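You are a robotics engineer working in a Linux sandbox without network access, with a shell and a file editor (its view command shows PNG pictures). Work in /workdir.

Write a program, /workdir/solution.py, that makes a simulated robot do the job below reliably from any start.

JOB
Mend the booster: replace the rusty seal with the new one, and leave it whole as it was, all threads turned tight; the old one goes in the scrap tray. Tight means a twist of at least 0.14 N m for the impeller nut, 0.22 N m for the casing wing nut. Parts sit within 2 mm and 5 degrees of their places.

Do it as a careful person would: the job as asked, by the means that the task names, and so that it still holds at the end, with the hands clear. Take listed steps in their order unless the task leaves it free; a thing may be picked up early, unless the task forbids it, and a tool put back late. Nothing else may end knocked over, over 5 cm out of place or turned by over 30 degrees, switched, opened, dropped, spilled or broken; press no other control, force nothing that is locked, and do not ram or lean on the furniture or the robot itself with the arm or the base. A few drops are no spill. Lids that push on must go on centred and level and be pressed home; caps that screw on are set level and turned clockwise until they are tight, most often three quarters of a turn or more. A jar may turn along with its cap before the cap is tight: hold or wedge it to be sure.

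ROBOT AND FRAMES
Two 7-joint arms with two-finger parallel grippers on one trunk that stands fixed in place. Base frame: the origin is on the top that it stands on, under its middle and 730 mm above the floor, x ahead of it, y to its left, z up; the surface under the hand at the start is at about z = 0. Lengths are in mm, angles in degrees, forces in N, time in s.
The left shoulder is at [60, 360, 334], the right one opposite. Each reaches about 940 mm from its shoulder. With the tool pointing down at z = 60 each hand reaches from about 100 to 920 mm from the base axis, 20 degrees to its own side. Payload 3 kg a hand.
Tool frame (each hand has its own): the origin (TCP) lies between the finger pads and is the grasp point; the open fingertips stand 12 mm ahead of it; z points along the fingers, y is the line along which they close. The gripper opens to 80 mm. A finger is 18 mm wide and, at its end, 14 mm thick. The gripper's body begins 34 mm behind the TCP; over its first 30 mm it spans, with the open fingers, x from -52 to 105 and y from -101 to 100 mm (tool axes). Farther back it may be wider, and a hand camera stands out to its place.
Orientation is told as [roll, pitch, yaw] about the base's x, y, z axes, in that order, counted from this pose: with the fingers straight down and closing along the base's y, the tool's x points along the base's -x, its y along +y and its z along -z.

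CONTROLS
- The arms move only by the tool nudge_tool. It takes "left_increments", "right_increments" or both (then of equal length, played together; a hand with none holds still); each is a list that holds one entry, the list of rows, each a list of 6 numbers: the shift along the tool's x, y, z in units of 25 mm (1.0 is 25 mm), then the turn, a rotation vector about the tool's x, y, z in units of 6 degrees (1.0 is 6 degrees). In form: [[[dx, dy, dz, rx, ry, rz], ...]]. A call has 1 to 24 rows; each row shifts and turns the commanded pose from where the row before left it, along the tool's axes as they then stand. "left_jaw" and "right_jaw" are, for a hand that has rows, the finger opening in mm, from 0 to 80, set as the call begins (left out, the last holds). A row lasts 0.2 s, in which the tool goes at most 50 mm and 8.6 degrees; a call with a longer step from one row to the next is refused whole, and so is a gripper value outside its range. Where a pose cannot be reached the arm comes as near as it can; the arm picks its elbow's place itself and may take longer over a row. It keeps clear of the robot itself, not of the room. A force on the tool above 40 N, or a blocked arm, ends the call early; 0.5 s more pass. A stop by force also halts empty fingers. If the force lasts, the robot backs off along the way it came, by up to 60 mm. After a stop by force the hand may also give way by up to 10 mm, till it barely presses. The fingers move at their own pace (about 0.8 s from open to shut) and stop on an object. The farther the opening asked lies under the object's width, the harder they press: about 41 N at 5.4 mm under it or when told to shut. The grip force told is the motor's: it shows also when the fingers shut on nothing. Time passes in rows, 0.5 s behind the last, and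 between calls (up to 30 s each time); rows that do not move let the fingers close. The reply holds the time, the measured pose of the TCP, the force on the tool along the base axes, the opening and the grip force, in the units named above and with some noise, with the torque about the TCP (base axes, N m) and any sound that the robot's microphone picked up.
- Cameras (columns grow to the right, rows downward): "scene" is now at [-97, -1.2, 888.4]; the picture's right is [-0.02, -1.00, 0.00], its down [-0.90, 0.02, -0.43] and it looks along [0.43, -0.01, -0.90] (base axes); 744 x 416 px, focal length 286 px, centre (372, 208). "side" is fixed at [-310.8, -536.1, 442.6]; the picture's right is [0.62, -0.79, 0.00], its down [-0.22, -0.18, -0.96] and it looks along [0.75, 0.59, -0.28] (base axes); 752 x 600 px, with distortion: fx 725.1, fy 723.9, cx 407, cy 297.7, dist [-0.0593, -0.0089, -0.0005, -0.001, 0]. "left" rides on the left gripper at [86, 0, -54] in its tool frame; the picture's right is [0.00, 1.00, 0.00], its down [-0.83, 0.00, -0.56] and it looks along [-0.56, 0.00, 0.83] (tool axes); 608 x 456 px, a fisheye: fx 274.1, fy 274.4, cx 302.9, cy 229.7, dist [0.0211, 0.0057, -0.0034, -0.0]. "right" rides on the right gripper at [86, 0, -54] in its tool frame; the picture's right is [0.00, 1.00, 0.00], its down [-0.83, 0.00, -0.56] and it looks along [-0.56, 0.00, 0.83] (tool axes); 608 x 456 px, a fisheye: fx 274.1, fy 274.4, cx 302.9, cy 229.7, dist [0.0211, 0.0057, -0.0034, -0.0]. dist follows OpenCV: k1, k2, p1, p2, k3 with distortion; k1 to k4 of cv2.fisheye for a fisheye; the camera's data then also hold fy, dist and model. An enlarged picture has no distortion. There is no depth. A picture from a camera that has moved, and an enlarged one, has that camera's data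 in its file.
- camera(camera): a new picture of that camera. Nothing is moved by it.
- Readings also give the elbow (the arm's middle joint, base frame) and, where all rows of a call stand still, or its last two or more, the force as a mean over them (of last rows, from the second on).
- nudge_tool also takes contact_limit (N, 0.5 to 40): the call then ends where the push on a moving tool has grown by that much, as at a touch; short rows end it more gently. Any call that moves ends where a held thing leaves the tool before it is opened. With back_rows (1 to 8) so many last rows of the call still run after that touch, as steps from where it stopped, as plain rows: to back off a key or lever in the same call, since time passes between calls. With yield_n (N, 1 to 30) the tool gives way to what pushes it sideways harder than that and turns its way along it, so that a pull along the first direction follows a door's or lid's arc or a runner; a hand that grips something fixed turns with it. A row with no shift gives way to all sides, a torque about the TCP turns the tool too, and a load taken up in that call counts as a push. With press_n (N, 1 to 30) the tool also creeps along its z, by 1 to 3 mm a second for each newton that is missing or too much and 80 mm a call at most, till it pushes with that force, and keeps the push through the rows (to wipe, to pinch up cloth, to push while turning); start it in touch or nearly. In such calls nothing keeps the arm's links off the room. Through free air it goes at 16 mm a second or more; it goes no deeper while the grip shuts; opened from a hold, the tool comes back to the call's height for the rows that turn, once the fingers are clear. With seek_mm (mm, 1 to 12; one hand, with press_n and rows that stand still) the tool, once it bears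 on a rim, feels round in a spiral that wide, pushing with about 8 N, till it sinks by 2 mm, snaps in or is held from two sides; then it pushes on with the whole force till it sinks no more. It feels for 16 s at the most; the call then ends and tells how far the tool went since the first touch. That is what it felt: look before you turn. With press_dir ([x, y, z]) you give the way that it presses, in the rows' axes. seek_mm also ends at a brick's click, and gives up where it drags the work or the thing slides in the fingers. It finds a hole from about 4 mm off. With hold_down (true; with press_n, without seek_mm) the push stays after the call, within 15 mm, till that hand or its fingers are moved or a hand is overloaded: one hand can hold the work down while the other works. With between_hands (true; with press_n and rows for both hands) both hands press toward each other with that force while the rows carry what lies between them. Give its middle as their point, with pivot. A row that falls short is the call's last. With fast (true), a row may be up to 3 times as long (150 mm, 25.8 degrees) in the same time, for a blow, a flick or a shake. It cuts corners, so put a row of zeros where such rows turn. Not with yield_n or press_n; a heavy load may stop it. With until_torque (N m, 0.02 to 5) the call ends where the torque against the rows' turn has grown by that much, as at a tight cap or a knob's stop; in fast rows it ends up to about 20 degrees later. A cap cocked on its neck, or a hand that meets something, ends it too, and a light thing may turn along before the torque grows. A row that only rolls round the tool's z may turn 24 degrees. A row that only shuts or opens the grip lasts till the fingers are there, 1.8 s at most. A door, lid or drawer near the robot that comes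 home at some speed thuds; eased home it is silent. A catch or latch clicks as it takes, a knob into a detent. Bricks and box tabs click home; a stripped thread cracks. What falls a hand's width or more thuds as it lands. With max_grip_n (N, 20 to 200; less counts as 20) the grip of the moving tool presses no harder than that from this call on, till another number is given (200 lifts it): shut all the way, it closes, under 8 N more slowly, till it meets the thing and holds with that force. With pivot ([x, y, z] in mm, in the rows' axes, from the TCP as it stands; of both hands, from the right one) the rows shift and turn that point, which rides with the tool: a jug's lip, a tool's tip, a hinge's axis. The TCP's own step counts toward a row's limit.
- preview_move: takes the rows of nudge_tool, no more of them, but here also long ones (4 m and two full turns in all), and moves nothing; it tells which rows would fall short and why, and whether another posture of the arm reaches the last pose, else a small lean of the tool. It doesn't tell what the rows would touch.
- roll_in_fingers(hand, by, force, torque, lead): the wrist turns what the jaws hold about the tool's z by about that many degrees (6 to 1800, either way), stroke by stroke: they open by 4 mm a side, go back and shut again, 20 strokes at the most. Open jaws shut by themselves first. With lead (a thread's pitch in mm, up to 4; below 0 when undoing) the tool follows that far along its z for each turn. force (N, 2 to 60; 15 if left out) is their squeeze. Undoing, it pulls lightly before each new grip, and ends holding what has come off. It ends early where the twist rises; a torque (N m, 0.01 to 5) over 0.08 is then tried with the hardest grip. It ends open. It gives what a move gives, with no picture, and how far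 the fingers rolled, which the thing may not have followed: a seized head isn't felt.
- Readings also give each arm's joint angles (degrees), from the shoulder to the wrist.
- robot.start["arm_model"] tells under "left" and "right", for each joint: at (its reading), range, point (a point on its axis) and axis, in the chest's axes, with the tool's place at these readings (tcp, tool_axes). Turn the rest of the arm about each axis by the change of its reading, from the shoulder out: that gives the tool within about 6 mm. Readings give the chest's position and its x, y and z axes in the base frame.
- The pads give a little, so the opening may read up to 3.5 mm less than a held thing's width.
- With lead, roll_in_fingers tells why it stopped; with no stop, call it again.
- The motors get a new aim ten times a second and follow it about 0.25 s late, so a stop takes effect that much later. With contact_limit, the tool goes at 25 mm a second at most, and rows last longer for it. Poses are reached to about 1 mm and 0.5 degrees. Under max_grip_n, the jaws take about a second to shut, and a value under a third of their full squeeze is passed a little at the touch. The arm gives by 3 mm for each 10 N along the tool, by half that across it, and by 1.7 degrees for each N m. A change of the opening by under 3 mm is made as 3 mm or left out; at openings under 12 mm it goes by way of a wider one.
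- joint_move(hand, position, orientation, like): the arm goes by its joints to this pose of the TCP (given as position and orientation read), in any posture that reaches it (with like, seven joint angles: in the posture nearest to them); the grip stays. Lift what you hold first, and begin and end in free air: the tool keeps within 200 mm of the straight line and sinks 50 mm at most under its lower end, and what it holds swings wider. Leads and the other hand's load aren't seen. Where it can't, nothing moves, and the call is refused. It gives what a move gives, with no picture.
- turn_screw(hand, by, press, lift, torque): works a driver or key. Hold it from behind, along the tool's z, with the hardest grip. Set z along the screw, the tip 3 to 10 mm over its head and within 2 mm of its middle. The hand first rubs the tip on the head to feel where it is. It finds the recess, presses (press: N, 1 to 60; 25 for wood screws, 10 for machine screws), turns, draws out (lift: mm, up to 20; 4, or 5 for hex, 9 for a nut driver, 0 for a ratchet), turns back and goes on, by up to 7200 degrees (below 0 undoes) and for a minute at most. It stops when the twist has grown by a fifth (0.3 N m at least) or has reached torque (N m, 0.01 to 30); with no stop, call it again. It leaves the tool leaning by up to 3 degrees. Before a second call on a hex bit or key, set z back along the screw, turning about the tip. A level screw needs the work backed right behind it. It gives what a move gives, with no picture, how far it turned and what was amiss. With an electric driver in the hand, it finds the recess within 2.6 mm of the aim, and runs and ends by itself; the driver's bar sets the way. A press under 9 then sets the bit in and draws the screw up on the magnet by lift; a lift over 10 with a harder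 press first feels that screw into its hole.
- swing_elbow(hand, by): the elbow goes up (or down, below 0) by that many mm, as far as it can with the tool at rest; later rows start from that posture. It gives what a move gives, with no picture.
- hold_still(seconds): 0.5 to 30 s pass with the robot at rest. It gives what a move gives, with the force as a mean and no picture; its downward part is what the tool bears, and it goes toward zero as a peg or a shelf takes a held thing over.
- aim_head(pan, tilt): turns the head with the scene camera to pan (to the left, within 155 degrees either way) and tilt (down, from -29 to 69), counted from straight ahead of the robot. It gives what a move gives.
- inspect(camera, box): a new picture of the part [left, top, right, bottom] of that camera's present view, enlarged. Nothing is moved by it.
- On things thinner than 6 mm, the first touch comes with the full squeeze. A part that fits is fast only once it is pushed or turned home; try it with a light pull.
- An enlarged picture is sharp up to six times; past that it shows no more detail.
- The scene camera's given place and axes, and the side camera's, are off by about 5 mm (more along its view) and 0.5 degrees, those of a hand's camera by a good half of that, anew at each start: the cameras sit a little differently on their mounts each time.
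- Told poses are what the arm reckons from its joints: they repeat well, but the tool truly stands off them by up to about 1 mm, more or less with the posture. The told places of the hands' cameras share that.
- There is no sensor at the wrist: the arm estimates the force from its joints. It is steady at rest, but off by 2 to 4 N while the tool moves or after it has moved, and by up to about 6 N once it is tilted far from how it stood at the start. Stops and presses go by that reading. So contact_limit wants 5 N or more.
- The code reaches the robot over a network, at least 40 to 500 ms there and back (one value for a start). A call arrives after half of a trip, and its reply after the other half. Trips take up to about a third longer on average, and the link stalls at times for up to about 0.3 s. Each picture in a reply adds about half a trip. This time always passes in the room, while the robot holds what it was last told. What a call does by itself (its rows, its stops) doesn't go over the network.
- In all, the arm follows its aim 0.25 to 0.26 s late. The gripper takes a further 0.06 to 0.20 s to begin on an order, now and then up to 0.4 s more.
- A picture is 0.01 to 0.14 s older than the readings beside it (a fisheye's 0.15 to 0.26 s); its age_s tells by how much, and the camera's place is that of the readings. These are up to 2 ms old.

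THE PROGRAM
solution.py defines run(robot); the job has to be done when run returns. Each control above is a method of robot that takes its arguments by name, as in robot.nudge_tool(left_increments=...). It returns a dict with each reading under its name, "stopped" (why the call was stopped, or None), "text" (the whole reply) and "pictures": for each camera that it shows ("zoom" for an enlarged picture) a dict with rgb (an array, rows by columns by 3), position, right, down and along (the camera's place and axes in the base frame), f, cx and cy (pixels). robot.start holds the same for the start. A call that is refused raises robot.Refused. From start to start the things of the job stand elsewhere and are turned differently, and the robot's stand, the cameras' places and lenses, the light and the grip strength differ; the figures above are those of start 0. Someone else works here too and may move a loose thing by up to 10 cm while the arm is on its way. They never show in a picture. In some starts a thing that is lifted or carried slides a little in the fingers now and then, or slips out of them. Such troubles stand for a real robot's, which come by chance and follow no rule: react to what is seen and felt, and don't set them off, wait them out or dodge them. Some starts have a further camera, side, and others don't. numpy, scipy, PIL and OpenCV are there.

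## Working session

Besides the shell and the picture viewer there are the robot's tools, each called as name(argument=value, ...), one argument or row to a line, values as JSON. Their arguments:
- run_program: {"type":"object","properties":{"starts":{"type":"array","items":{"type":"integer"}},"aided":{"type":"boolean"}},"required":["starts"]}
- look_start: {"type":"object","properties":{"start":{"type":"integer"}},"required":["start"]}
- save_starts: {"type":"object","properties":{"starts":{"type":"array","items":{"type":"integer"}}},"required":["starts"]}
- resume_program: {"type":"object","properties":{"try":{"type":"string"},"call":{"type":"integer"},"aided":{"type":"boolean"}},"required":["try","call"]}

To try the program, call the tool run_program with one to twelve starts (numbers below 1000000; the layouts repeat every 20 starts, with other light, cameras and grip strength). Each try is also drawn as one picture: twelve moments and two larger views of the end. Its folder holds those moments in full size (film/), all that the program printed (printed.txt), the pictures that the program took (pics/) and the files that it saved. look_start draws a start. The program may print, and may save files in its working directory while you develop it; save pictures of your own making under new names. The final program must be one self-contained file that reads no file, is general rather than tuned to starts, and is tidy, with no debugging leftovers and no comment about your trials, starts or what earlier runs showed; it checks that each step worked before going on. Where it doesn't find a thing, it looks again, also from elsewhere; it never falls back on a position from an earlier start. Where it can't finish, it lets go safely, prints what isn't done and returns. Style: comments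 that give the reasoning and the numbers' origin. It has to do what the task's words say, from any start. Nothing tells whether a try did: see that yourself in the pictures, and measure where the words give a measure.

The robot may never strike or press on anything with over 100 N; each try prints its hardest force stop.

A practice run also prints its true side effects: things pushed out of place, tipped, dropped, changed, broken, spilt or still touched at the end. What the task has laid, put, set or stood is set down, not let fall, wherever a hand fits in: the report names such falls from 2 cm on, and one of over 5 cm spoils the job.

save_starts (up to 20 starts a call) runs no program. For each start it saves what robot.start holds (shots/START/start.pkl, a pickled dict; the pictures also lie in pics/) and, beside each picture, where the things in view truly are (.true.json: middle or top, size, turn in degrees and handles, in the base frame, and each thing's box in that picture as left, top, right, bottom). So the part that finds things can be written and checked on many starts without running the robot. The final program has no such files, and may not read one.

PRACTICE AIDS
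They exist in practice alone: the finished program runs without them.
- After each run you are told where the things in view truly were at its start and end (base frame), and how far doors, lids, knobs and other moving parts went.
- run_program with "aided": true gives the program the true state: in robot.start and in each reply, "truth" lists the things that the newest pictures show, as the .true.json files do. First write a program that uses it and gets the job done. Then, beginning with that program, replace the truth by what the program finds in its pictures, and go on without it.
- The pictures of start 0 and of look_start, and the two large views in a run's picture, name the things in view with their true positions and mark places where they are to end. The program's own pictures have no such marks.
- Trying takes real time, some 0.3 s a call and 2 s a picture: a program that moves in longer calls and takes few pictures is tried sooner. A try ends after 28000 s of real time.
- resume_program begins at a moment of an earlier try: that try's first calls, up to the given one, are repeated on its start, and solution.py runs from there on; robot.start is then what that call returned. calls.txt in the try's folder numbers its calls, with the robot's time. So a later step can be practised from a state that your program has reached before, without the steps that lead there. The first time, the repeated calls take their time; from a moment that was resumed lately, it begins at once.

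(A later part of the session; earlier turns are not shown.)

```bash
cd /workdir && cat src/10_head.py src/20_arm.py
```

```text
"""Replace the rusty shaft seal of the booster pump.

The leaflet shows the stack on the upright motor: seal, spacer, impeller and impeller nut on the
shaft, and the casing over them, held by two wing nuts. The pump is fixed to the bench, so the right
arm does all the work and the left one keeps out of its way.

Lengths are in mm, angles in degrees, forces in N and torques in N m, in the base frame unless said
otherwise. A hand's pose is [x, y, z, yaw, lean]. A thing's `where` is [x, y, z, yaw, tilt about x,
tilt about y], taken at the middle of its foot. The parts' sizes were measured in enlarged pictures.
"""
import contextlib
import functools
import itertools
import math
import operator
from dataclasses import dataclass
from typing import Callable

import cv2
import numpy as np
from scipy.optimize import least_squares
from scipy.spatial.transform import Rotation

FIRST = operator.itemgetter(0)  # entries are ranked by the score that they begin with


class Trouble(Exception):
    """A step can't be finished."""


class Mishap(Trouble):
    """A step went wrong in a way that another try may mend."""


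def spin(degrees):
    """Rotation about the vertical."""
    c, s = math.cos(math.radians(degrees)), math.sin(math.radians(degrees))
    return np.array([[c, -s, 0.0], [s, c, 0.0], [0.0, 0.0, 1.0]])


def wrap(degrees, period=360.0):
    """The equivalent angle that lies nearest to zero."""
    return (degrees + period / 2) % period - period / 2


def gap(a, b):
    """Distance seen from above."""
    return math.hypot(a[0] - b[0], a[1] - b[1])


def bearing(origin, point):
    return math.degrees(math.atan2(point[1] - origin[1], point[0] - origin[0]))


def upright(point, z=0.0, yaw=0.0):
    return np.array([point[0], point[1], z, yaw, 0.0, 0.0])


# ------------------------------------------------------------------ the arms

DOWN = np.diag([-1.0, 1.0, -1.0])  # tool axes at roll = pitch = yaw = 0
FINGERTIP = 12.4  # the fingertips' lead over the TCP
WRIST = 207.0  # from the TCP back to the wrist's bend, by the arm's model
FOLDED = 305.0  # with the wrist nearer to its shoulder, seen from above, the elbow swings out and down
STRETCHED = 785.0  # the farthest that the wrist gets with the hand pointing down
TRAVEL = 215.0  # TCP height at which the empty hand passes over the pump, even with its casing askew
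STILL = [[0.0] * 6]  # a row that doesn't move
SWING, ROLL = 7.5, 23.0  # a row may turn by 8.6, or by 24 if only about the fingers' own axis


def tool_axes(yaw, lean=0.0):
    """Tool axes as columns. A positive lean moves the wrist toward the camera's side."""
    return spin(yaw) @ DOWN @ Rotation.from_euler('y', -lean, degrees=True).as_matrix()


def pose(point, z, yaw, lean=0.0):
    return np.array([point[0], point[1], z, yaw, lean], float)


def backed(target, distance):
    """The pose drawn back along its own fingers."""
    return target - np.append(tool_axes(*target[3:])[:, 2] * distance, [0, 0])


def aloft(target, height=TRAVEL):
    """The pose drawn back to that height, or straight up if the fingers lie too flat for that."""
    rise = max(height - target[2], 0)
    if abs(target[4]) > 42:
        return target + [0, 0, rise, 0, 0]
    return backed(target, rise / math.cos(math.radians(target[4])))


def between(start, targets, step, turn=SWING):
    """Poses from `start` through the targets, at most `step` mm and `turn` degrees apart."""
    poses = []
    for target in targets:
        change = target - start
        count = math.ceil(max(np.linalg.norm(change[:3]) / step, np.linalg.norm(change[3:]) / turn))
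        poses += [start + change * (i + 1) / count for i in range(count)]
        start = target
    return poses or [start]


class Arm:
    """One arm. Rows are relative to a commanded pose that can't be read, so it is tracked in `aim`."""

    def __init__(self, robot, side):
        self.robot, self.side = robot, side
        self.shoulder = np.array(robot.start['arm_model'][side]['point'][0][:2])
        self.read(robot.start)
        self.rebase()

    def read(self, reply):
        self.position = np.array(reply[self.side + '_position'], float)
        angles = reply[self.side + '_orientation']
        self.axes = Rotation.from_euler('xyz', angles, degrees=True).as_matrix() @ DOWN
        self.force = np.array(reply[self.side + '_ft_force'], float)
        self.twist = reply[self.side + '_moment'][2]
        self.opening = reply[self.side + '_opening']
        self.elbow = np.array(reply[self.side + '_elbow'], float)
        self.joints = reply[self.side + '_joint angles']
        self.stop = reply['stopped'] or ''

    def measured(self):
        """The hand's pose. Its yaw counts on past 180, as the last joint does."""
        closing = self.axes[:, 1]
        yaw = math.degrees(math.atan2(-closing[0], closing[1]))
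        lean = -math.degrees(math.asin(self.axes[2, 0]))
        rough = bearing(self.shoulder, self.position) - self.joints[6]
        return np.array([*self.position, rough + wrap(yaw - rough), lean])

    def rebase(self):
        """Take the measured pose for the commanded one: true in free air and after a stop."""
        self.aim, self.aim_axes = self.measured(), self.axes

    def middle_yaw(self, point):
        """The hand's yaw over a point when the last joint is mid-range; it has 164 either way."""
        return bearing(self.shoulder, point) + 45

    def span(self, there):
        """From the shoulder to the wrist, seen from above."""
        return gap(backed(there, WRIST), self.shoulder)

    def can_lean(self, point, yaw, lean):
        """Low over the bench the wrist is about straight, so it can't lean toward the shoulder."""
        return not lean or abs(wrap(yaw + 180 * (lean > 0) - bearing(self.shoulder, point))) <= 140

    def unfolded(self, there):
        """The pose moved straight away from the shoulder, as far as the elbow needs to stay up."""
        outward = spin(bearing(self.shoulder, backed(there, WRIST)))[:, 0]
        return there + [*outward * max(FOLDED + 3 - self.span(there), 0), 0, 0]

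    def rows(self, poses):
        """The steps to these poses, in the robot's units of 25 mm and 6 degrees."""
        rows, axes, place = [], self.aim_axes, self.aim[:3]
        for there in poses:
            turned = tool_axes(*there[3:])
            turn = Rotation.from_matrix(axes.T @ turned).as_rotvec(degrees=True)
            rows.append([*(axes.T @ (there[:3] - place) / 25), *(turn / 6)])
            axes, place = turned, there[:3]
        return np.array(rows).tolist()

    def play(self, rows, jaw=None, **options):
        """Send rows, 24 to a call. False if they were cut short."""
        if jaw is not None:
            options[self.side + '_jaw'] = float(np.clip(jaw, 0, 80))
        for i in range(0, len(rows), 24):
            options[self.side + '_increments'] = [rows[i:i + 24]]
            reply = self.robot.nudge_tool(**options)
            self.read(reply)
            if 'out of reach' in reply['text'] and not self.stop:
                self.stop = 'out of reach'
            if "on the row's line" in self.stop:  # a touch; it is only ever sought straight ahead
                ahead = self.aim_axes @ rows[i][:3] / np.linalg.norm(rows[i][:3])
                self.aim[:3] += ahead * (ahead @ (self.position - self.aim[:3]))
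            elif self.stop:
                self.rebase()
            if self.stop:
                return False
        return True

    def go(self, *targets, step=40.0, rest=0, jaw=None, **options):
        """Move through the poses and stand for `rest` rows. False if stopped on the way."""
        rows = self.rows(between(self.aim, targets, step))
        arrived = self.play(rows + STILL * rest, jaw, **options)
        if arrived:
            self.aim, self.aim_axes = targets[-1].copy(), tool_axes(*targets[-1][3:])
        return arrived

    def twirl(self, *moves, jaw=None, lead_in=(), **options):
        """Make moves (rows, turn, rise) about and along the fingers' own axis. False if stopped."""
        rows = [[0.0, 0.0, -rise / count / 25, 0.0, 0.0, -turn / count / 6]
                for count, turn, rise in moves for _ in range(count)]
        arrived = self.play([*lead_in, *np.array(rows).tolist()], jaw, **options)
        if arrived:
            _, turn, rise = np.sum(moves, axis=0)
            self.aim = self.aim + [*(-rise * self.aim_axes[:, 2]), turn, 0]
            self.aim_axes = self.aim_axes @ spin(-turn)
        return arrived

    def settle(self, target):
        """Go to a near pose in free air and take out the tracking's drift."""
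        for _ in range(3):
            if not self.go(target, step=10, rest=1):
                return False
            self.trim(0.7)
            if np.abs(self.position - target[:3]).max() < 0.4:
                break
        return True

    def trim(self, gain):
        """In free air, put a share of the miss down to drift; the rest is the arm's scatter of 0.3 mm."""
        self.aim[:3] += gain * (self.position - self.aim[:3])

    def raised(self, rise):
        return self.aim + [0, 0, rise, 0, 0]

    def jaws(self, opening):
        self.play(STILL, opening)

    def raise_elbow(self):
        """Left to itself the elbow drifts sideways, and the forearm would sweep where it isn't expected."""
        aside = ((self.elbow[:2] - self.shoulder) @ spin(bearing(self.shoulder, self.position))[:2, :2])[1]
        if abs(aside) > 25:
            self.read(self.robot.swing_elbow(hand=self.side, by=200))

    def untwist(self):
        """With the upper arm upright, joints 1 and 3 can wind against each other unseen."""
        turn = Rotation.from_matrix(tool_axes(*self.aim[3:]) @ DOWN).as_euler('xyz', degrees=True)
        for _ in range(3):
            if abs(self.joints[2]) < 75:
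                return
            like = self.joints + np.sign(self.joints[2]) * np.array([60, 0, -60, 0, 0, 0, 0])
            try:
                self.read(self.robot.joint_move(hand=self.side, position=self.aim[:3].tolist(),
                                                orientation=turn.tolist(), like=like.tolist()))
            except self.robot.Refused:
                return  # a wound posture still works; it only leaves less range
            self.rebase()

    def can_reach(self, *targets):
        """The robot's own verdict on a way; it knows its joints, its trunk and the other arm."""
        poses = between(self.aim, targets, 10, 3)
        if not all(min(FOLDED, self.span(self.aim) - 1) <= self.span(there) <= STRETCHED for there in poses):
            return False
        picks = np.linspace(len(poses) - 1, 0, 24, endpoint=False)[::-1]  # one call's worth
        rows = self.rows(poses[round(i)] for i in picks)
        reply = self.robot.preview_move(**{self.side + '_increments': [rows]})
        return 'every row is in reach' in reply['text']
```

```bash
cd /workdir && cat src/70_hand.py
```

```text
# ------------------------------------------------------------------ finding and handling

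SEEN = 0.55  # share of an outline on edges from which a part counts as found
LEANS = (0, 12, 24, 35, -12, -24, 40)
SLANTS = (0, 12, 24, 35, -15, -30, -45)  # leans for what has fallen
ASIDES = (0, -10, 10, -20, 20)  # how far a finger may draw it in
THINNEST = 2.0  # a wing is 4 thick, and the pads give


def stilt(lean):
    """How high the TCP has to stay over a top: the hand's lowest corner is a fingertip's or the bracket's."""
    corners = np.array([(9, 0, FINGERTIP), (-9, 0, FINGERTIP), (105, 0, -57), (-52, 0, -43)])
    return (-corners @ tool_axes(0, lean)[2] + [0, 0, 3, 3]).max()


def grip_height(part, lean):
    return max(part.grip + 9.5 * abs(math.sin(math.radians(lean))), stilt(lean))


class Hand:
    """Finds, takes and sets down parts with the right arm.

    `hold` is the held part's foot in the tool's axes, then the part's yaw less the hand's, and the
    lean at which the part hangs upright.
    """

    def __init__(self, robot):
        self.robot = robot
        self.arm = Arm(robot, 'right')
        self.camera = HandCamera(robot, self.arm)
        self.bench = Bench(self.arm.shoulder)
        self.held = self.hold = None

    # -- moving

    def height(self):
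        """Of the TCP on its ways. A part is carried just over the studs, so that it can't fall far."""
        part = self.held
        return STUD_TOP + 15 + part.grip + part.fallen * part.radius / 2 if part else TRAVEL

    def move(self, *targets, **options):
        """As Arm.go, with an eye on the held part: without it the fingers shut further."""
        part, arrived = self.held, self.arm.go(*targets, **options)
        if part and self.arm.opening < (THINNEST if part.fallen else part.width - 3):
            self.held, part.where, part.fallen = None, upright(self.arm.position), True
            self.arm.jaws(part.jaw)  # they may have shut on the shaft
            raise Mishap(f'the {part.name} slipped out of the fingers')
        return arrived

    def follow(self, legs, **options):
        """Go through lists of poses, and set the elbow right after each. False if stopped."""
        for leg in legs:
            if not self.move(*leg, rest=1, **options):
                return False
            self.arm.raise_elbow()
        return True

    def rise(self):
        if self.arm.aim[2] < self.height() - 5:
            self.arm.raise_elbow()
            if not self.follow([[aloft(self.arm.aim, self.height())]]):
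                raise Mishap(f'the arm was stopped as it rose ({self.arm.stop})')
        if not self.held:
            self.arm.untwist()

    def sink(self, target, **options):
        """Go down 60 at a time, since the elbow drifts most there. False if stopped."""
        return self.follow([[stage] for stage in between(self.arm.aim, [target], 60)], **options)

    def travel(self, target, jaw=None):
        """Go to a pose by a free way, the last of it, downward, at half speed."""
        arm = self.arm
        self.rise()
        boxes = hand_boxes(max(arm.opening, jaw or 0), self.held)
        way = self.way(aloft(target, self.height()), boxes, self.bench.cloud())
        if way is None:
            self.bench.barred.append(target)
            raise Mishap('the hand finds no free way')
        if not (self.follow([way], jaw=jaw) and (target[2] >= way[-1][2] or self.sink(target, step=20))):
            self.bench.barred.append(target)
            raise Mishap(f'the arm was stopped on its way ({arm.stop})')
        arm.trim(0.6)

    def way(self, target, boxes, cloud, margin=0):
        """Up, across and down along the fingers; by way of the pump, or over the leaflet, if need be."""
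        low = self.height()
        start, end = aloft(self.arm.aim, low), aloft(target, low)
        over_pump = pose(self.bench.pump, low, (start[3] + end[3]) / 2)
        least = min(0, margin, self.bench.clearance([start], boxes, cloud) - 1)
        for z, stops in itertools.product(sorted({low, low + 18, TRAVEL, 290, 350}), ([], [over_pump])):
            corners = [pose(there, max(there[2], z), *there[3:]) for there in (start, *stops, end)]
            across = map(self.arm.unfolded, between(start, corners, 40))
            way = [start, *across, end, target]
            room = self.bench.clearance(between(start, way, 20, 12), boxes, cloud)
            if room > least and self.arm.can_reach(*way):
                return way
        return None

    def choose(self, targets, boxes, cloud, margin):
        """The first of the poses that the hand can get to with that much room to spare, or None."""
        for target in targets:
            if (self.arm.span(target) >= FOLDED + 3 and not self.bench.bars(target)
                    and self.bench.clearance([target], boxes, cloud) >= margin
                    and self.way(target, boxes, cloud, margin)):
                return target
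        return None

    def yaws(self, point, phase=0.0, period=15.0, best=None):
        """The hand's yaws over a point that equal `phase`; first those near `best`, or easy for the wrist."""
        middle = self.arm.middle_yaw(point)
        yaws = middle + wrap(phase - middle, period) + np.arange(-360, 361, period)
        best = middle if best is None else best
        return sorted(yaws[abs(yaws - middle) <= 150], key=lambda yaw: abs(yaw - best))

    def hover(self, point, anew=False):
        """Go where the camera sees a point, as nearly over it as can be. False if there is no such place.

        With `anew` the camera moves by 110 or more, which is base enough to tell depth.
        """
        def lens(there):
            return there[:3] + tool_axes(*there[3:]) @ self.camera.offset

        def sees(there):  # over 45 degrees off the lens's axis, enlarged pictures are smeared
            ray = (point[:3] - lens(there)) @ tool_axes(*there[3:])
            return (ray @ self.camera.mount['along'] > 0.7 * np.linalg.norm(ray)
                    and not (anew and gap(lens(there), lens(self.arm.aim)) < 110))

        # The camera looks back under the hand, so it should be on the side away from the pump.
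        outward = bearing(point, self.bench.pump)
        targets = (pose(place, self.height(), yaw) for place in np.linspace(point[:2], self.bench.pump[:2], 5)
                   for yaw in sorted(self.yaws(place, period=30), key=lambda yaw: abs(wrap(yaw - outward))))
        boxes = hand_boxes(self.arm.opening, self.held)
        target = self.choose(filter(sees, targets), boxes, self.bench.cloud(), MARGIN)
        if target is not None:
            self.travel(target)
        return target is not None

    # -- finding

    def sight(self, part, guess, reach, turn):
        """Look closely for a part near a guess, from where the hand is. Returns its pose or None."""
        view = self.camera.look(guess[:3] + [0, 0, part.height / 2], part.radius + reach + 10)
        where, share = fit(view, part, guess, grid(reach, 0.5), 0.5, turn)
        return where if share >= SEEN else None

    def scan(self, part, middle):
        """The same as far as someone may move it. That picture is coarse, so likenesses get a second look."""
        view = self.camera.look(middle[:3], part.radius + 120)
        shifts = grid(110, 1.8)
        known = [other.where for other in PARTS if other is not part and other.where is not None]
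        for _ in range(3):
            for where in known:
                shifts = shifts[np.linalg.norm(middle[:2] + shifts[:, :2] - where[:2], axis=1) > 18]
            likeness, share = fit(view, part, middle, shifts, 1.8, 180)
            where = self.sight(part, likeness, 5, 15) if share > SEEN else None
            if where is not None:
                return where
            known = [likeness]
        return None

    def two_views(self, point, radius):
        """Pictures of a place from two sides, or none if the hand can't get there."""
        views = []
        with contextlib.suppress(Mishap):
            while len(views) < 2 and self.hover(point, anew=bool(views)):
                views.append(self.camera.look(point, radius))
        return views if len(views) == 2 else []

    def suspects(self, part):
        """Places where a fallen part's middle may be: likely ones ever farther round, then doubtful ones."""
        bench, level, doubtful = self.bench, max((part.height + part.width) / 4, 10), []
        last, top = upright(part.where, level)[:3], bench.pump[:3] + [0, 0, 120]
        # Over the pump it is mostly caught by the tip of its own shaft or stud.
        yield upright(bench.seat(part), 140 if part.side else 123)[:3] if gap(last, top) < 70 else last
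        stations = [top] + bench.stations(last, 115)
        for station in sorted(stations, key=lambda spot: gap(spot, last) - spot[2] / 2):
            if station is top:
                radius, shifts = 100, np.concatenate([grid(75, 3) + [0, 0, z] for z in range(-30, 31, 5)])
            else:
                radius, shifts = 130, grid(110, 2.5)
            places, views = bench.vacant(station + shifts, part), self.two_views(station, radius)
            if not views or not len(places):
                continue
            for rank, (score, place) in enumerate(blobs(views, part, places)):
                if score > 0.28 and rank < 4:
                    yield place
                else:
                    doubtful.append((score, place))
        for _, place in sorted(doubtful, key=FIRST, reverse=True)[:40]:
            yield place

    def hunt(self, part):
        """The pose of a part that may lie anywhere and anyhow."""
        reach, tried = 20 if part.radius > 20 else 10, []  # how far a patch of colour may be off its middle
        for place in self.suspects(part):
            if all(np.linalg.norm(place - other) > reach / 2 for other in tried):
                tried.append(place)
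                views = self.two_views(place, min(part.radius, 42) + reach + 8)
                where, share = fit_fallen(views, part, place, reach) if views else (None, 0)
                if share >= part.proof and not self.bench.explains(part, where):
                    return where
        raise Trouble(f"the {part.name} isn't to be seen anywhere")

    def find(self, part):
        """Look where the part stood and round that place; hunt for it if it isn't there or has fallen."""
        last, where = upright(part.where, 0, part.where[3]), None
        if not part.fallen and on_bench(part.where) and self.hover(last):
            where = self.sight(part, last, 15, 30)
            where = self.scan(part, last) if where is None else where
        if where is None:
            part.where = self.hunt(part)
            if np.hypot(*part.where[4:]) < 15 and part.where[2] < 8 and gap(part.where, self.bench.tray) > 60:
                where = self.sight(part, upright(part.where), 4, 180)
        part.fallen = where is None
        part.where = part.where if part.fallen else where

    def find_tray(self):
        """Look where the tray was, and then ever farther round that place."""
        last = self.bench.tray[:3]
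        for station in [last] + sorted(self.bench.stations(last, 150), key=lambda spot: gap(spot, last)):
            if self.hover(station, anew=station is not last):
                score, where = spot_tray(self.camera.look(station, 190), station, 130)
                if score > SPOTTED:
                    self.bench.tray = where
                    return
        raise Trouble("the scrap tray isn't to be seen")

    # -- taking

    def grips(self, part, leans):
        """Poses for taking a part off the bench. Held as it was set down, it goes back turned as it was."""
        where, best = part.where, None if part.home is None else part.home[3]
        skews = (0, -9, 9, -18, 18, -27, 27) if part.side else (0,)  # wings have 29 of play in the fingers
        for lean, skew in itertools.product(leans, skews):
            for yaw in self.yaws(where, where[3] + skew, part.period or 5, best):
                yield pose(where, where[2] + grip_height(part, lean), yaw, lean)

    def choose_grip(self, part, cloud):
        """Upright if possible, or None. The boxes and balls err on the big side, so at a pinch 2 will do."""
        for leans, margin in (([0], ROOMY), (LEANS, MARGIN), (LEANS, 2)):
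            target = self.choose(self.grips(part, leans), hand_boxes(part.jaw), cloud, margin)
            if target is not None:
                return target
        return None

    def grasp(self, part, target):
        """Come down round a part whose place is known, and shut. True if it is in the fingers."""
        arm = self.arm
        if not (arm.settle(backed(target, min(part.height, 25) + FINGERTIP + 3 - min(part.grip, 15)))
                and arm.go(target, step=3, contact_limit=8)):
            return False
        arm.jaws(0)
        if abs(arm.opening - part.width) > 2:
            arm.jaws(part.jaw)
            return False
        hand = arm.measured()
        offset = (part.where[:3] - hand[:3]) @ tool_axes(*hand[3:])
        self.hold = np.array([offset[0], 0.0, offset[2], part.where[3] - hand[3], hand[4]])
        self.held, part.where = part, None
        return True

    def take(self, part):
        """Take a part off the bench, with the hand upright.

        From a cramped place it is first fetched out with a leaning hand. It may be moved at any
        time, so the hand looks again on its way down.
        """
        for attempt in range(7):
            target = self.stand(part)
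            if target[4]:
                self.reserve(part, target[4])
            elif part.home is None:
                part.home = target
            self.travel(backed(target, 50), jaw=part.jaw)
            where = self.sight(part, part.where, 4, 10)
            if where is not None:
                target[:2], target[3] = where[:2], target[3] + wrap(where[3] - part.where[3], 180)
                part.where = where
            if where is not None and self.grasp(part, target):
                if not target[4]:
                    return
                self.park()
            elif attempt:  # then something may be in the way of the camera or the fingers
                self.bench.barred.append(target)
        raise Trouble(f"the {part.name} couldn't be taken")

    def stand(self, part):
        """See to it that a part stands on the bench with room to be taken. Returns the pose for that."""
        for _ in range(7):
            self.find(part)
            target = None if part.fallen else self.choose_grip(part, self.bench.cloud(part))
            if target is not None and (not target[4] or self.has_home(part, target[4])):
                return target
            self.salvage(part)
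        raise Trouble(f"the {part.name} couldn't be stood upright")

    # -- picking up what has fallen

    def pinch(self, part, yaw, lean):
        """A grip on a part as it lies: the pose, the part's width in it, and how poor it is, in degrees."""
        axes = tool_axes(yaw, lean)
        points = hull(part) @ axes
        flanks = [points[side * points[:, 1] > (side * points[:, 1]).max() - 1] for side in (-1, 1)]
        left, right = (flank.mean(0) for flank in flanks)
        skew = math.degrees(math.acos((right - left)[1] / np.linalg.norm(right - left)))
        # The tips go 7 past the flanks. If the bench stops them, their low corner takes the part.
        tcp, lowest = (left + right) / 2 - [0, 0, FINGERTIP - 7], (points @ axes[2]).min() + stilt(lean)
        tcp[0] -= np.sign(lean) * np.clip(lowest - tcp @ axes[2], 0, 4.5)
        tcp[2] += max(lowest - tcp @ axes[2], 0) / axes[2, 2]
        reaches = [(flank - tcp).T for flank in flanks]
        bite = min(np.minimum(FINGERTIP - z, 9 - np.abs(x)).max() for x, _, z in reaches)
        flaw = 2 * skew + np.interp(bite, (1, 3, 5), (99, 10, 0))  # the last 3 of a fingertip are rounded
        return np.array([*axes @ tcp, yaw, lean]), np.ptp(points[:, 1]), flaw

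    def rescues(self, part):
        """Ways to pick up a part: (pose, width, leans needed where it is set down). The best come first.

        From 12 degrees any part rocks gently onto its foot. From over 42 it may fall back, so then
        there must be room to take it again with the opposite lean.
        """
        top, ways = attitude(part.where)[:, 2], []
        for yaw, lean in itertools.product(self.yaws(part.where, bearing((0, 0), top), 10), SLANTS):
            target, width, flaw = self.pinch(part, yaw, lean)
            for final in SLANTS + (-55, -63) if flaw < 45 and self.arm.can_lean(target, yaw, lean) else ():
                upness = tool_axes(yaw, final)[2] @ tool_axes(yaw, lean).T @ top
                tilt = math.degrees(math.acos(np.clip(abs(upness) if part.reversible else upness, -1, 1)))
                leans = (final,) if tilt < 42 else (final, 24 if final <= 0 else -45)
                awkward = 0.2 * (abs(lean) + abs(final)) + stilt(final) / 2  # let go high, it bounces
                cost = np.interp(tilt, (12, 42, 43, 180), (12, 42, 80, 150)) + awkward + flaw
                ways.append((cost, target, width, leans))
        return [way[1:] for way in sorted(ways, key=FIRST)]

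    def choose_rescue(self, part):
        """The best of these ways that there is room for, with the opening to use.

        At a pinch the hand stands aside and one finger draws the part in. Last, it uses up, bit by bit,
        what the boxes and balls are oversize by, most with low things: it goes down by feel, so a touch
        stops it. With an overlap beyond 7 the tray's wall could get between the fingers.
        """
        ways, bore = self.rescues(part), hull(part).mean(0)[:2]  # the shaft may be in that
        cloud, slim = (each[np.linalg.norm(each[:, :2] - bore, axis=1) > 6]
                       for each in (self.bench.cloud(part), self.bench.cloud(part, slim=True)))
        slim[slim[:, 2] + slim[:, 3] < 30, 3] -= 3
        has_home = functools.cache(self.has_home)
        for slack, asides, near, margin in ((12, [0], cloud, MARGIN), (8, ASIDES, cloud, 0),
                                            *((6, ASIDES, slim, -overlap) for overlap in (1, 3, 5, 7))):
            tried = set()
            for (centred, width, leans), aside in itertools.product(ways, asides):
                target = centred + [*aside * spin(centred[3])[:, 1], 0, 0]
                jaw = width + slack + 2 * abs(aside)
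                if jaw > 80 or tuple(target) in tried:
                    continue
                if self.choose([target], hand_boxes(jaw), near, margin) is None:
                    tried.add(tuple(target))
                elif has_home(part, *leans):
                    return target, width, jaw, leans
        raise Trouble(f'the hand has no room to take the {part.name}')

    def salvage(self, part):
        """Pick up a part however it lies, and set it down in the open, turned toward upright."""
        arm = self.arm
        part.fallen, part.home = True, None
        target, width, jaw, leans = self.choose_rescue(part)
        self.reserve(part, *leans)
        self.travel(aloft(target), jaw=jaw)
        self.sink(backed(target, -1.5), step=2, contact_limit=8)
        # Fingers that slid over the part would wedge it against the bench, so at first they stop short.
        for opening in (width - 6, 0):
            if arm.position[2] < target[2] + 8 and arm.opening > width - 5:
                arm.jaws(opening)
        if not width - 5 < arm.opening < width + 3:
            self.bench.barred.append(target)
            self.let_go(jaw)
            return
        hand, turned, last = arm.measured(), tool_axes(0, leans[0]), part.where
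        hanging = (np.vstack([hull(part), last[:3]]) - hand[:3]) @ tool_axes(*hand[3:]) @ turned.T
        foot = np.array([*hanging.mean(0)[:2], min(hanging[:, 2].min(), -stilt(leans[0]))])
        self.held, self.hold, part.where = part, np.array([*(foot @ turned), 0, leans[0]]), None
        if not on_bench(last) and not self.move(arm.raised(STUD_TOP + 10 - last[2]), step=4):  # off its shaft
            self.release(last)
            raise Mishap(f'the {part.name} is caught on the pump')
        self.park()
        part.home = None

    # -- holding

    def carried(self):
        """Where the held part should be."""
        hand = self.arm.measured()
        foot = hand[:3] + tool_axes(*hand[3:]) @ self.hold[:3]
        return upright(foot, foot[2], hand[3] + self.hold[3])

    def bring(self, where, yaw, tilt=0.0):
        """The hand's pose that puts the held part's foot at `where`."""
        lean = self.hold[4] + tilt
        return np.array([*(where[:3] - tool_axes(yaw, lean) @ self.hold[:3]), yaw, lean])

    def has_slid(self):
        """True if the held part's outline isn't within 1.7 of where it should be, as the camera sees it."""
        part, expected = self.held, self.carried()
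        view = self.camera.look(expected[:3] + [0, 0, part.grip * 0.6], part.radius + 12)
        strokes = outline_at(view, part, expected)
        turns = range(-30, 31, 6) if part.side else [0]  # wings have play between the fingers
        best = search(view, strokes, [expected + [0, 0, 0, turn, 0, 0] for turn in turns], grid(1, 0.5), 0.4)
        where, share = refine(view, strokes, best[1], np.diag([1, 1, 1, 3, 2, 2]))
        expected[3] = where[3]
        found, due = (view.project(placed(strokes, there).mean(1)) for there in (where, expected))
        return share < 0.45 or np.sqrt(((found - due) ** 2).sum(1).mean()) > 1.7 * view.scale(where[:3])

    # -- setting down

    def set_down(self, target):
        """Lower the held part till it touches, with the hand near that pose; let go and draw back."""
        self.travel(aloft(target, target[2] + 25))
        if self.move(target + [0, 0, 6, 0, 0], step=3, contact_limit=8):
            self.move(target - [0, 0, 4, 0, 0], step=1, contact_limit=6)
        foot = self.carried()
        self.release(upright(foot, 0, foot[3]))

    def release(self, where):
        part, self.held = self.held, None
        part.where = where
        self.let_go(max(part.jaw, self.arm.opening + 8))

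    def let_go(self, jaw):
        self.arm.jaws(jaw)
        self.arm.go(aloft(self.arm.aim, self.arm.aim[2] + 30), step=15)
        self.arm.rebase()

    def is_bare(self, home, radius):
        """True if nothing over 4 mm wide lies there; the cracks between the planks are narrower."""
        spot = np.append(home[:2], 0)
        if not self.hover(spot):
            return False
        view = self.camera.look(spot, radius + 10)
        x, y = np.meshgrid(*[np.arange(-radius, radius, 1.5)] * 2)
        wood = sample(view.paint('wood'), view.project(spot + np.dstack([x, y, 0 * x])))
        other = (wood < 0.5) & (np.hypot(x, y) < radius)
        return cv2.erode(other.astype(np.uint8), np.ones((3, 3), np.uint8)).sum() < 6

    def suits(self, part, home, cloud, leans=(), room=MARGIN):
        """True if there is room for the hand at that home, upright and with these leans.

        A fallen part that is being turned over doesn't stay, so it needs less room. A wing nut is
        turned over about the line of its wings, and then has to be taken at right angles to that.
        """
        boxes, passing = hand_boxes(part.jaw, part), part.fallen and any(leans)
        poses = [pose(home, grip_height(part, lean), home[3], lean) for lean in {0, *leans}]
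        if passing and not all(self.arm.can_lean(home, home[3], lean) for lean in leans):
            return False
        needs = [[there] for there in poses]
        if part.fallen and part.side:
            needs.append([pose(home, part.grip, yaw) for yaw in self.yaws(home, home[3] + 90, 180)])
        return (self.bench.clearance(poses, boxes, cloud) >= (MARGIN if passing else room)
                and (passing or not self.bench.hinders(part, home, room))
                and all(self.choose(either, boxes, cloud, 0) is not None for either in needs))

    def homes(self, part, *leans, rooms=(ROOMY, MARGIN)):
        """Poses for setting a part aside, at places 40 or more apart. The roomy ones come first."""
        cloud, found = self.bench.cloud(part, homes=True), []
        for room, spot in itertools.product(rooms, self.bench.free_spots(part)):
            if all(gap(spot, other) >= 40 for other in found):
                poses = (pose(spot, part.grip, yaw) for yaw in self.yaws(spot, period=10)[:24])
                home = next((there for there in poses if self.suits(part, there, cloud, leans, room)), None)
                if home is not None:
                    found.append(home)
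                    yield home

    def has_home(self, part, *leans):
        return next(self.homes(part, *leans), None) is not None

    def reserve(self, part, *leans):
        """See that nothing else lies at a part's home, or else find it another."""
        planned = part.home is not None and self.suits(part, part.home, self.bench.cloud(part), leans)
        for home in itertools.chain([part.home] if planned else [], self.homes(part, *leans)):
            lies_there = part.where is not None and gap(part.where, home) < 2 * part.radius
            if lies_there or self.is_bare(home, part.radius + 15):
                part.home = home
                return
        raise Trouble(f'there is no free place for the {part.name}')

    def park(self):
        part = self.held
        if part.home is None or self.bench.bars(self.bring(upright(part.home), part.home[3])):
            self.reserve(part, round(self.hold[4]))
        self.set_down(self.bring(upright(part.home), part.home[3]))
```

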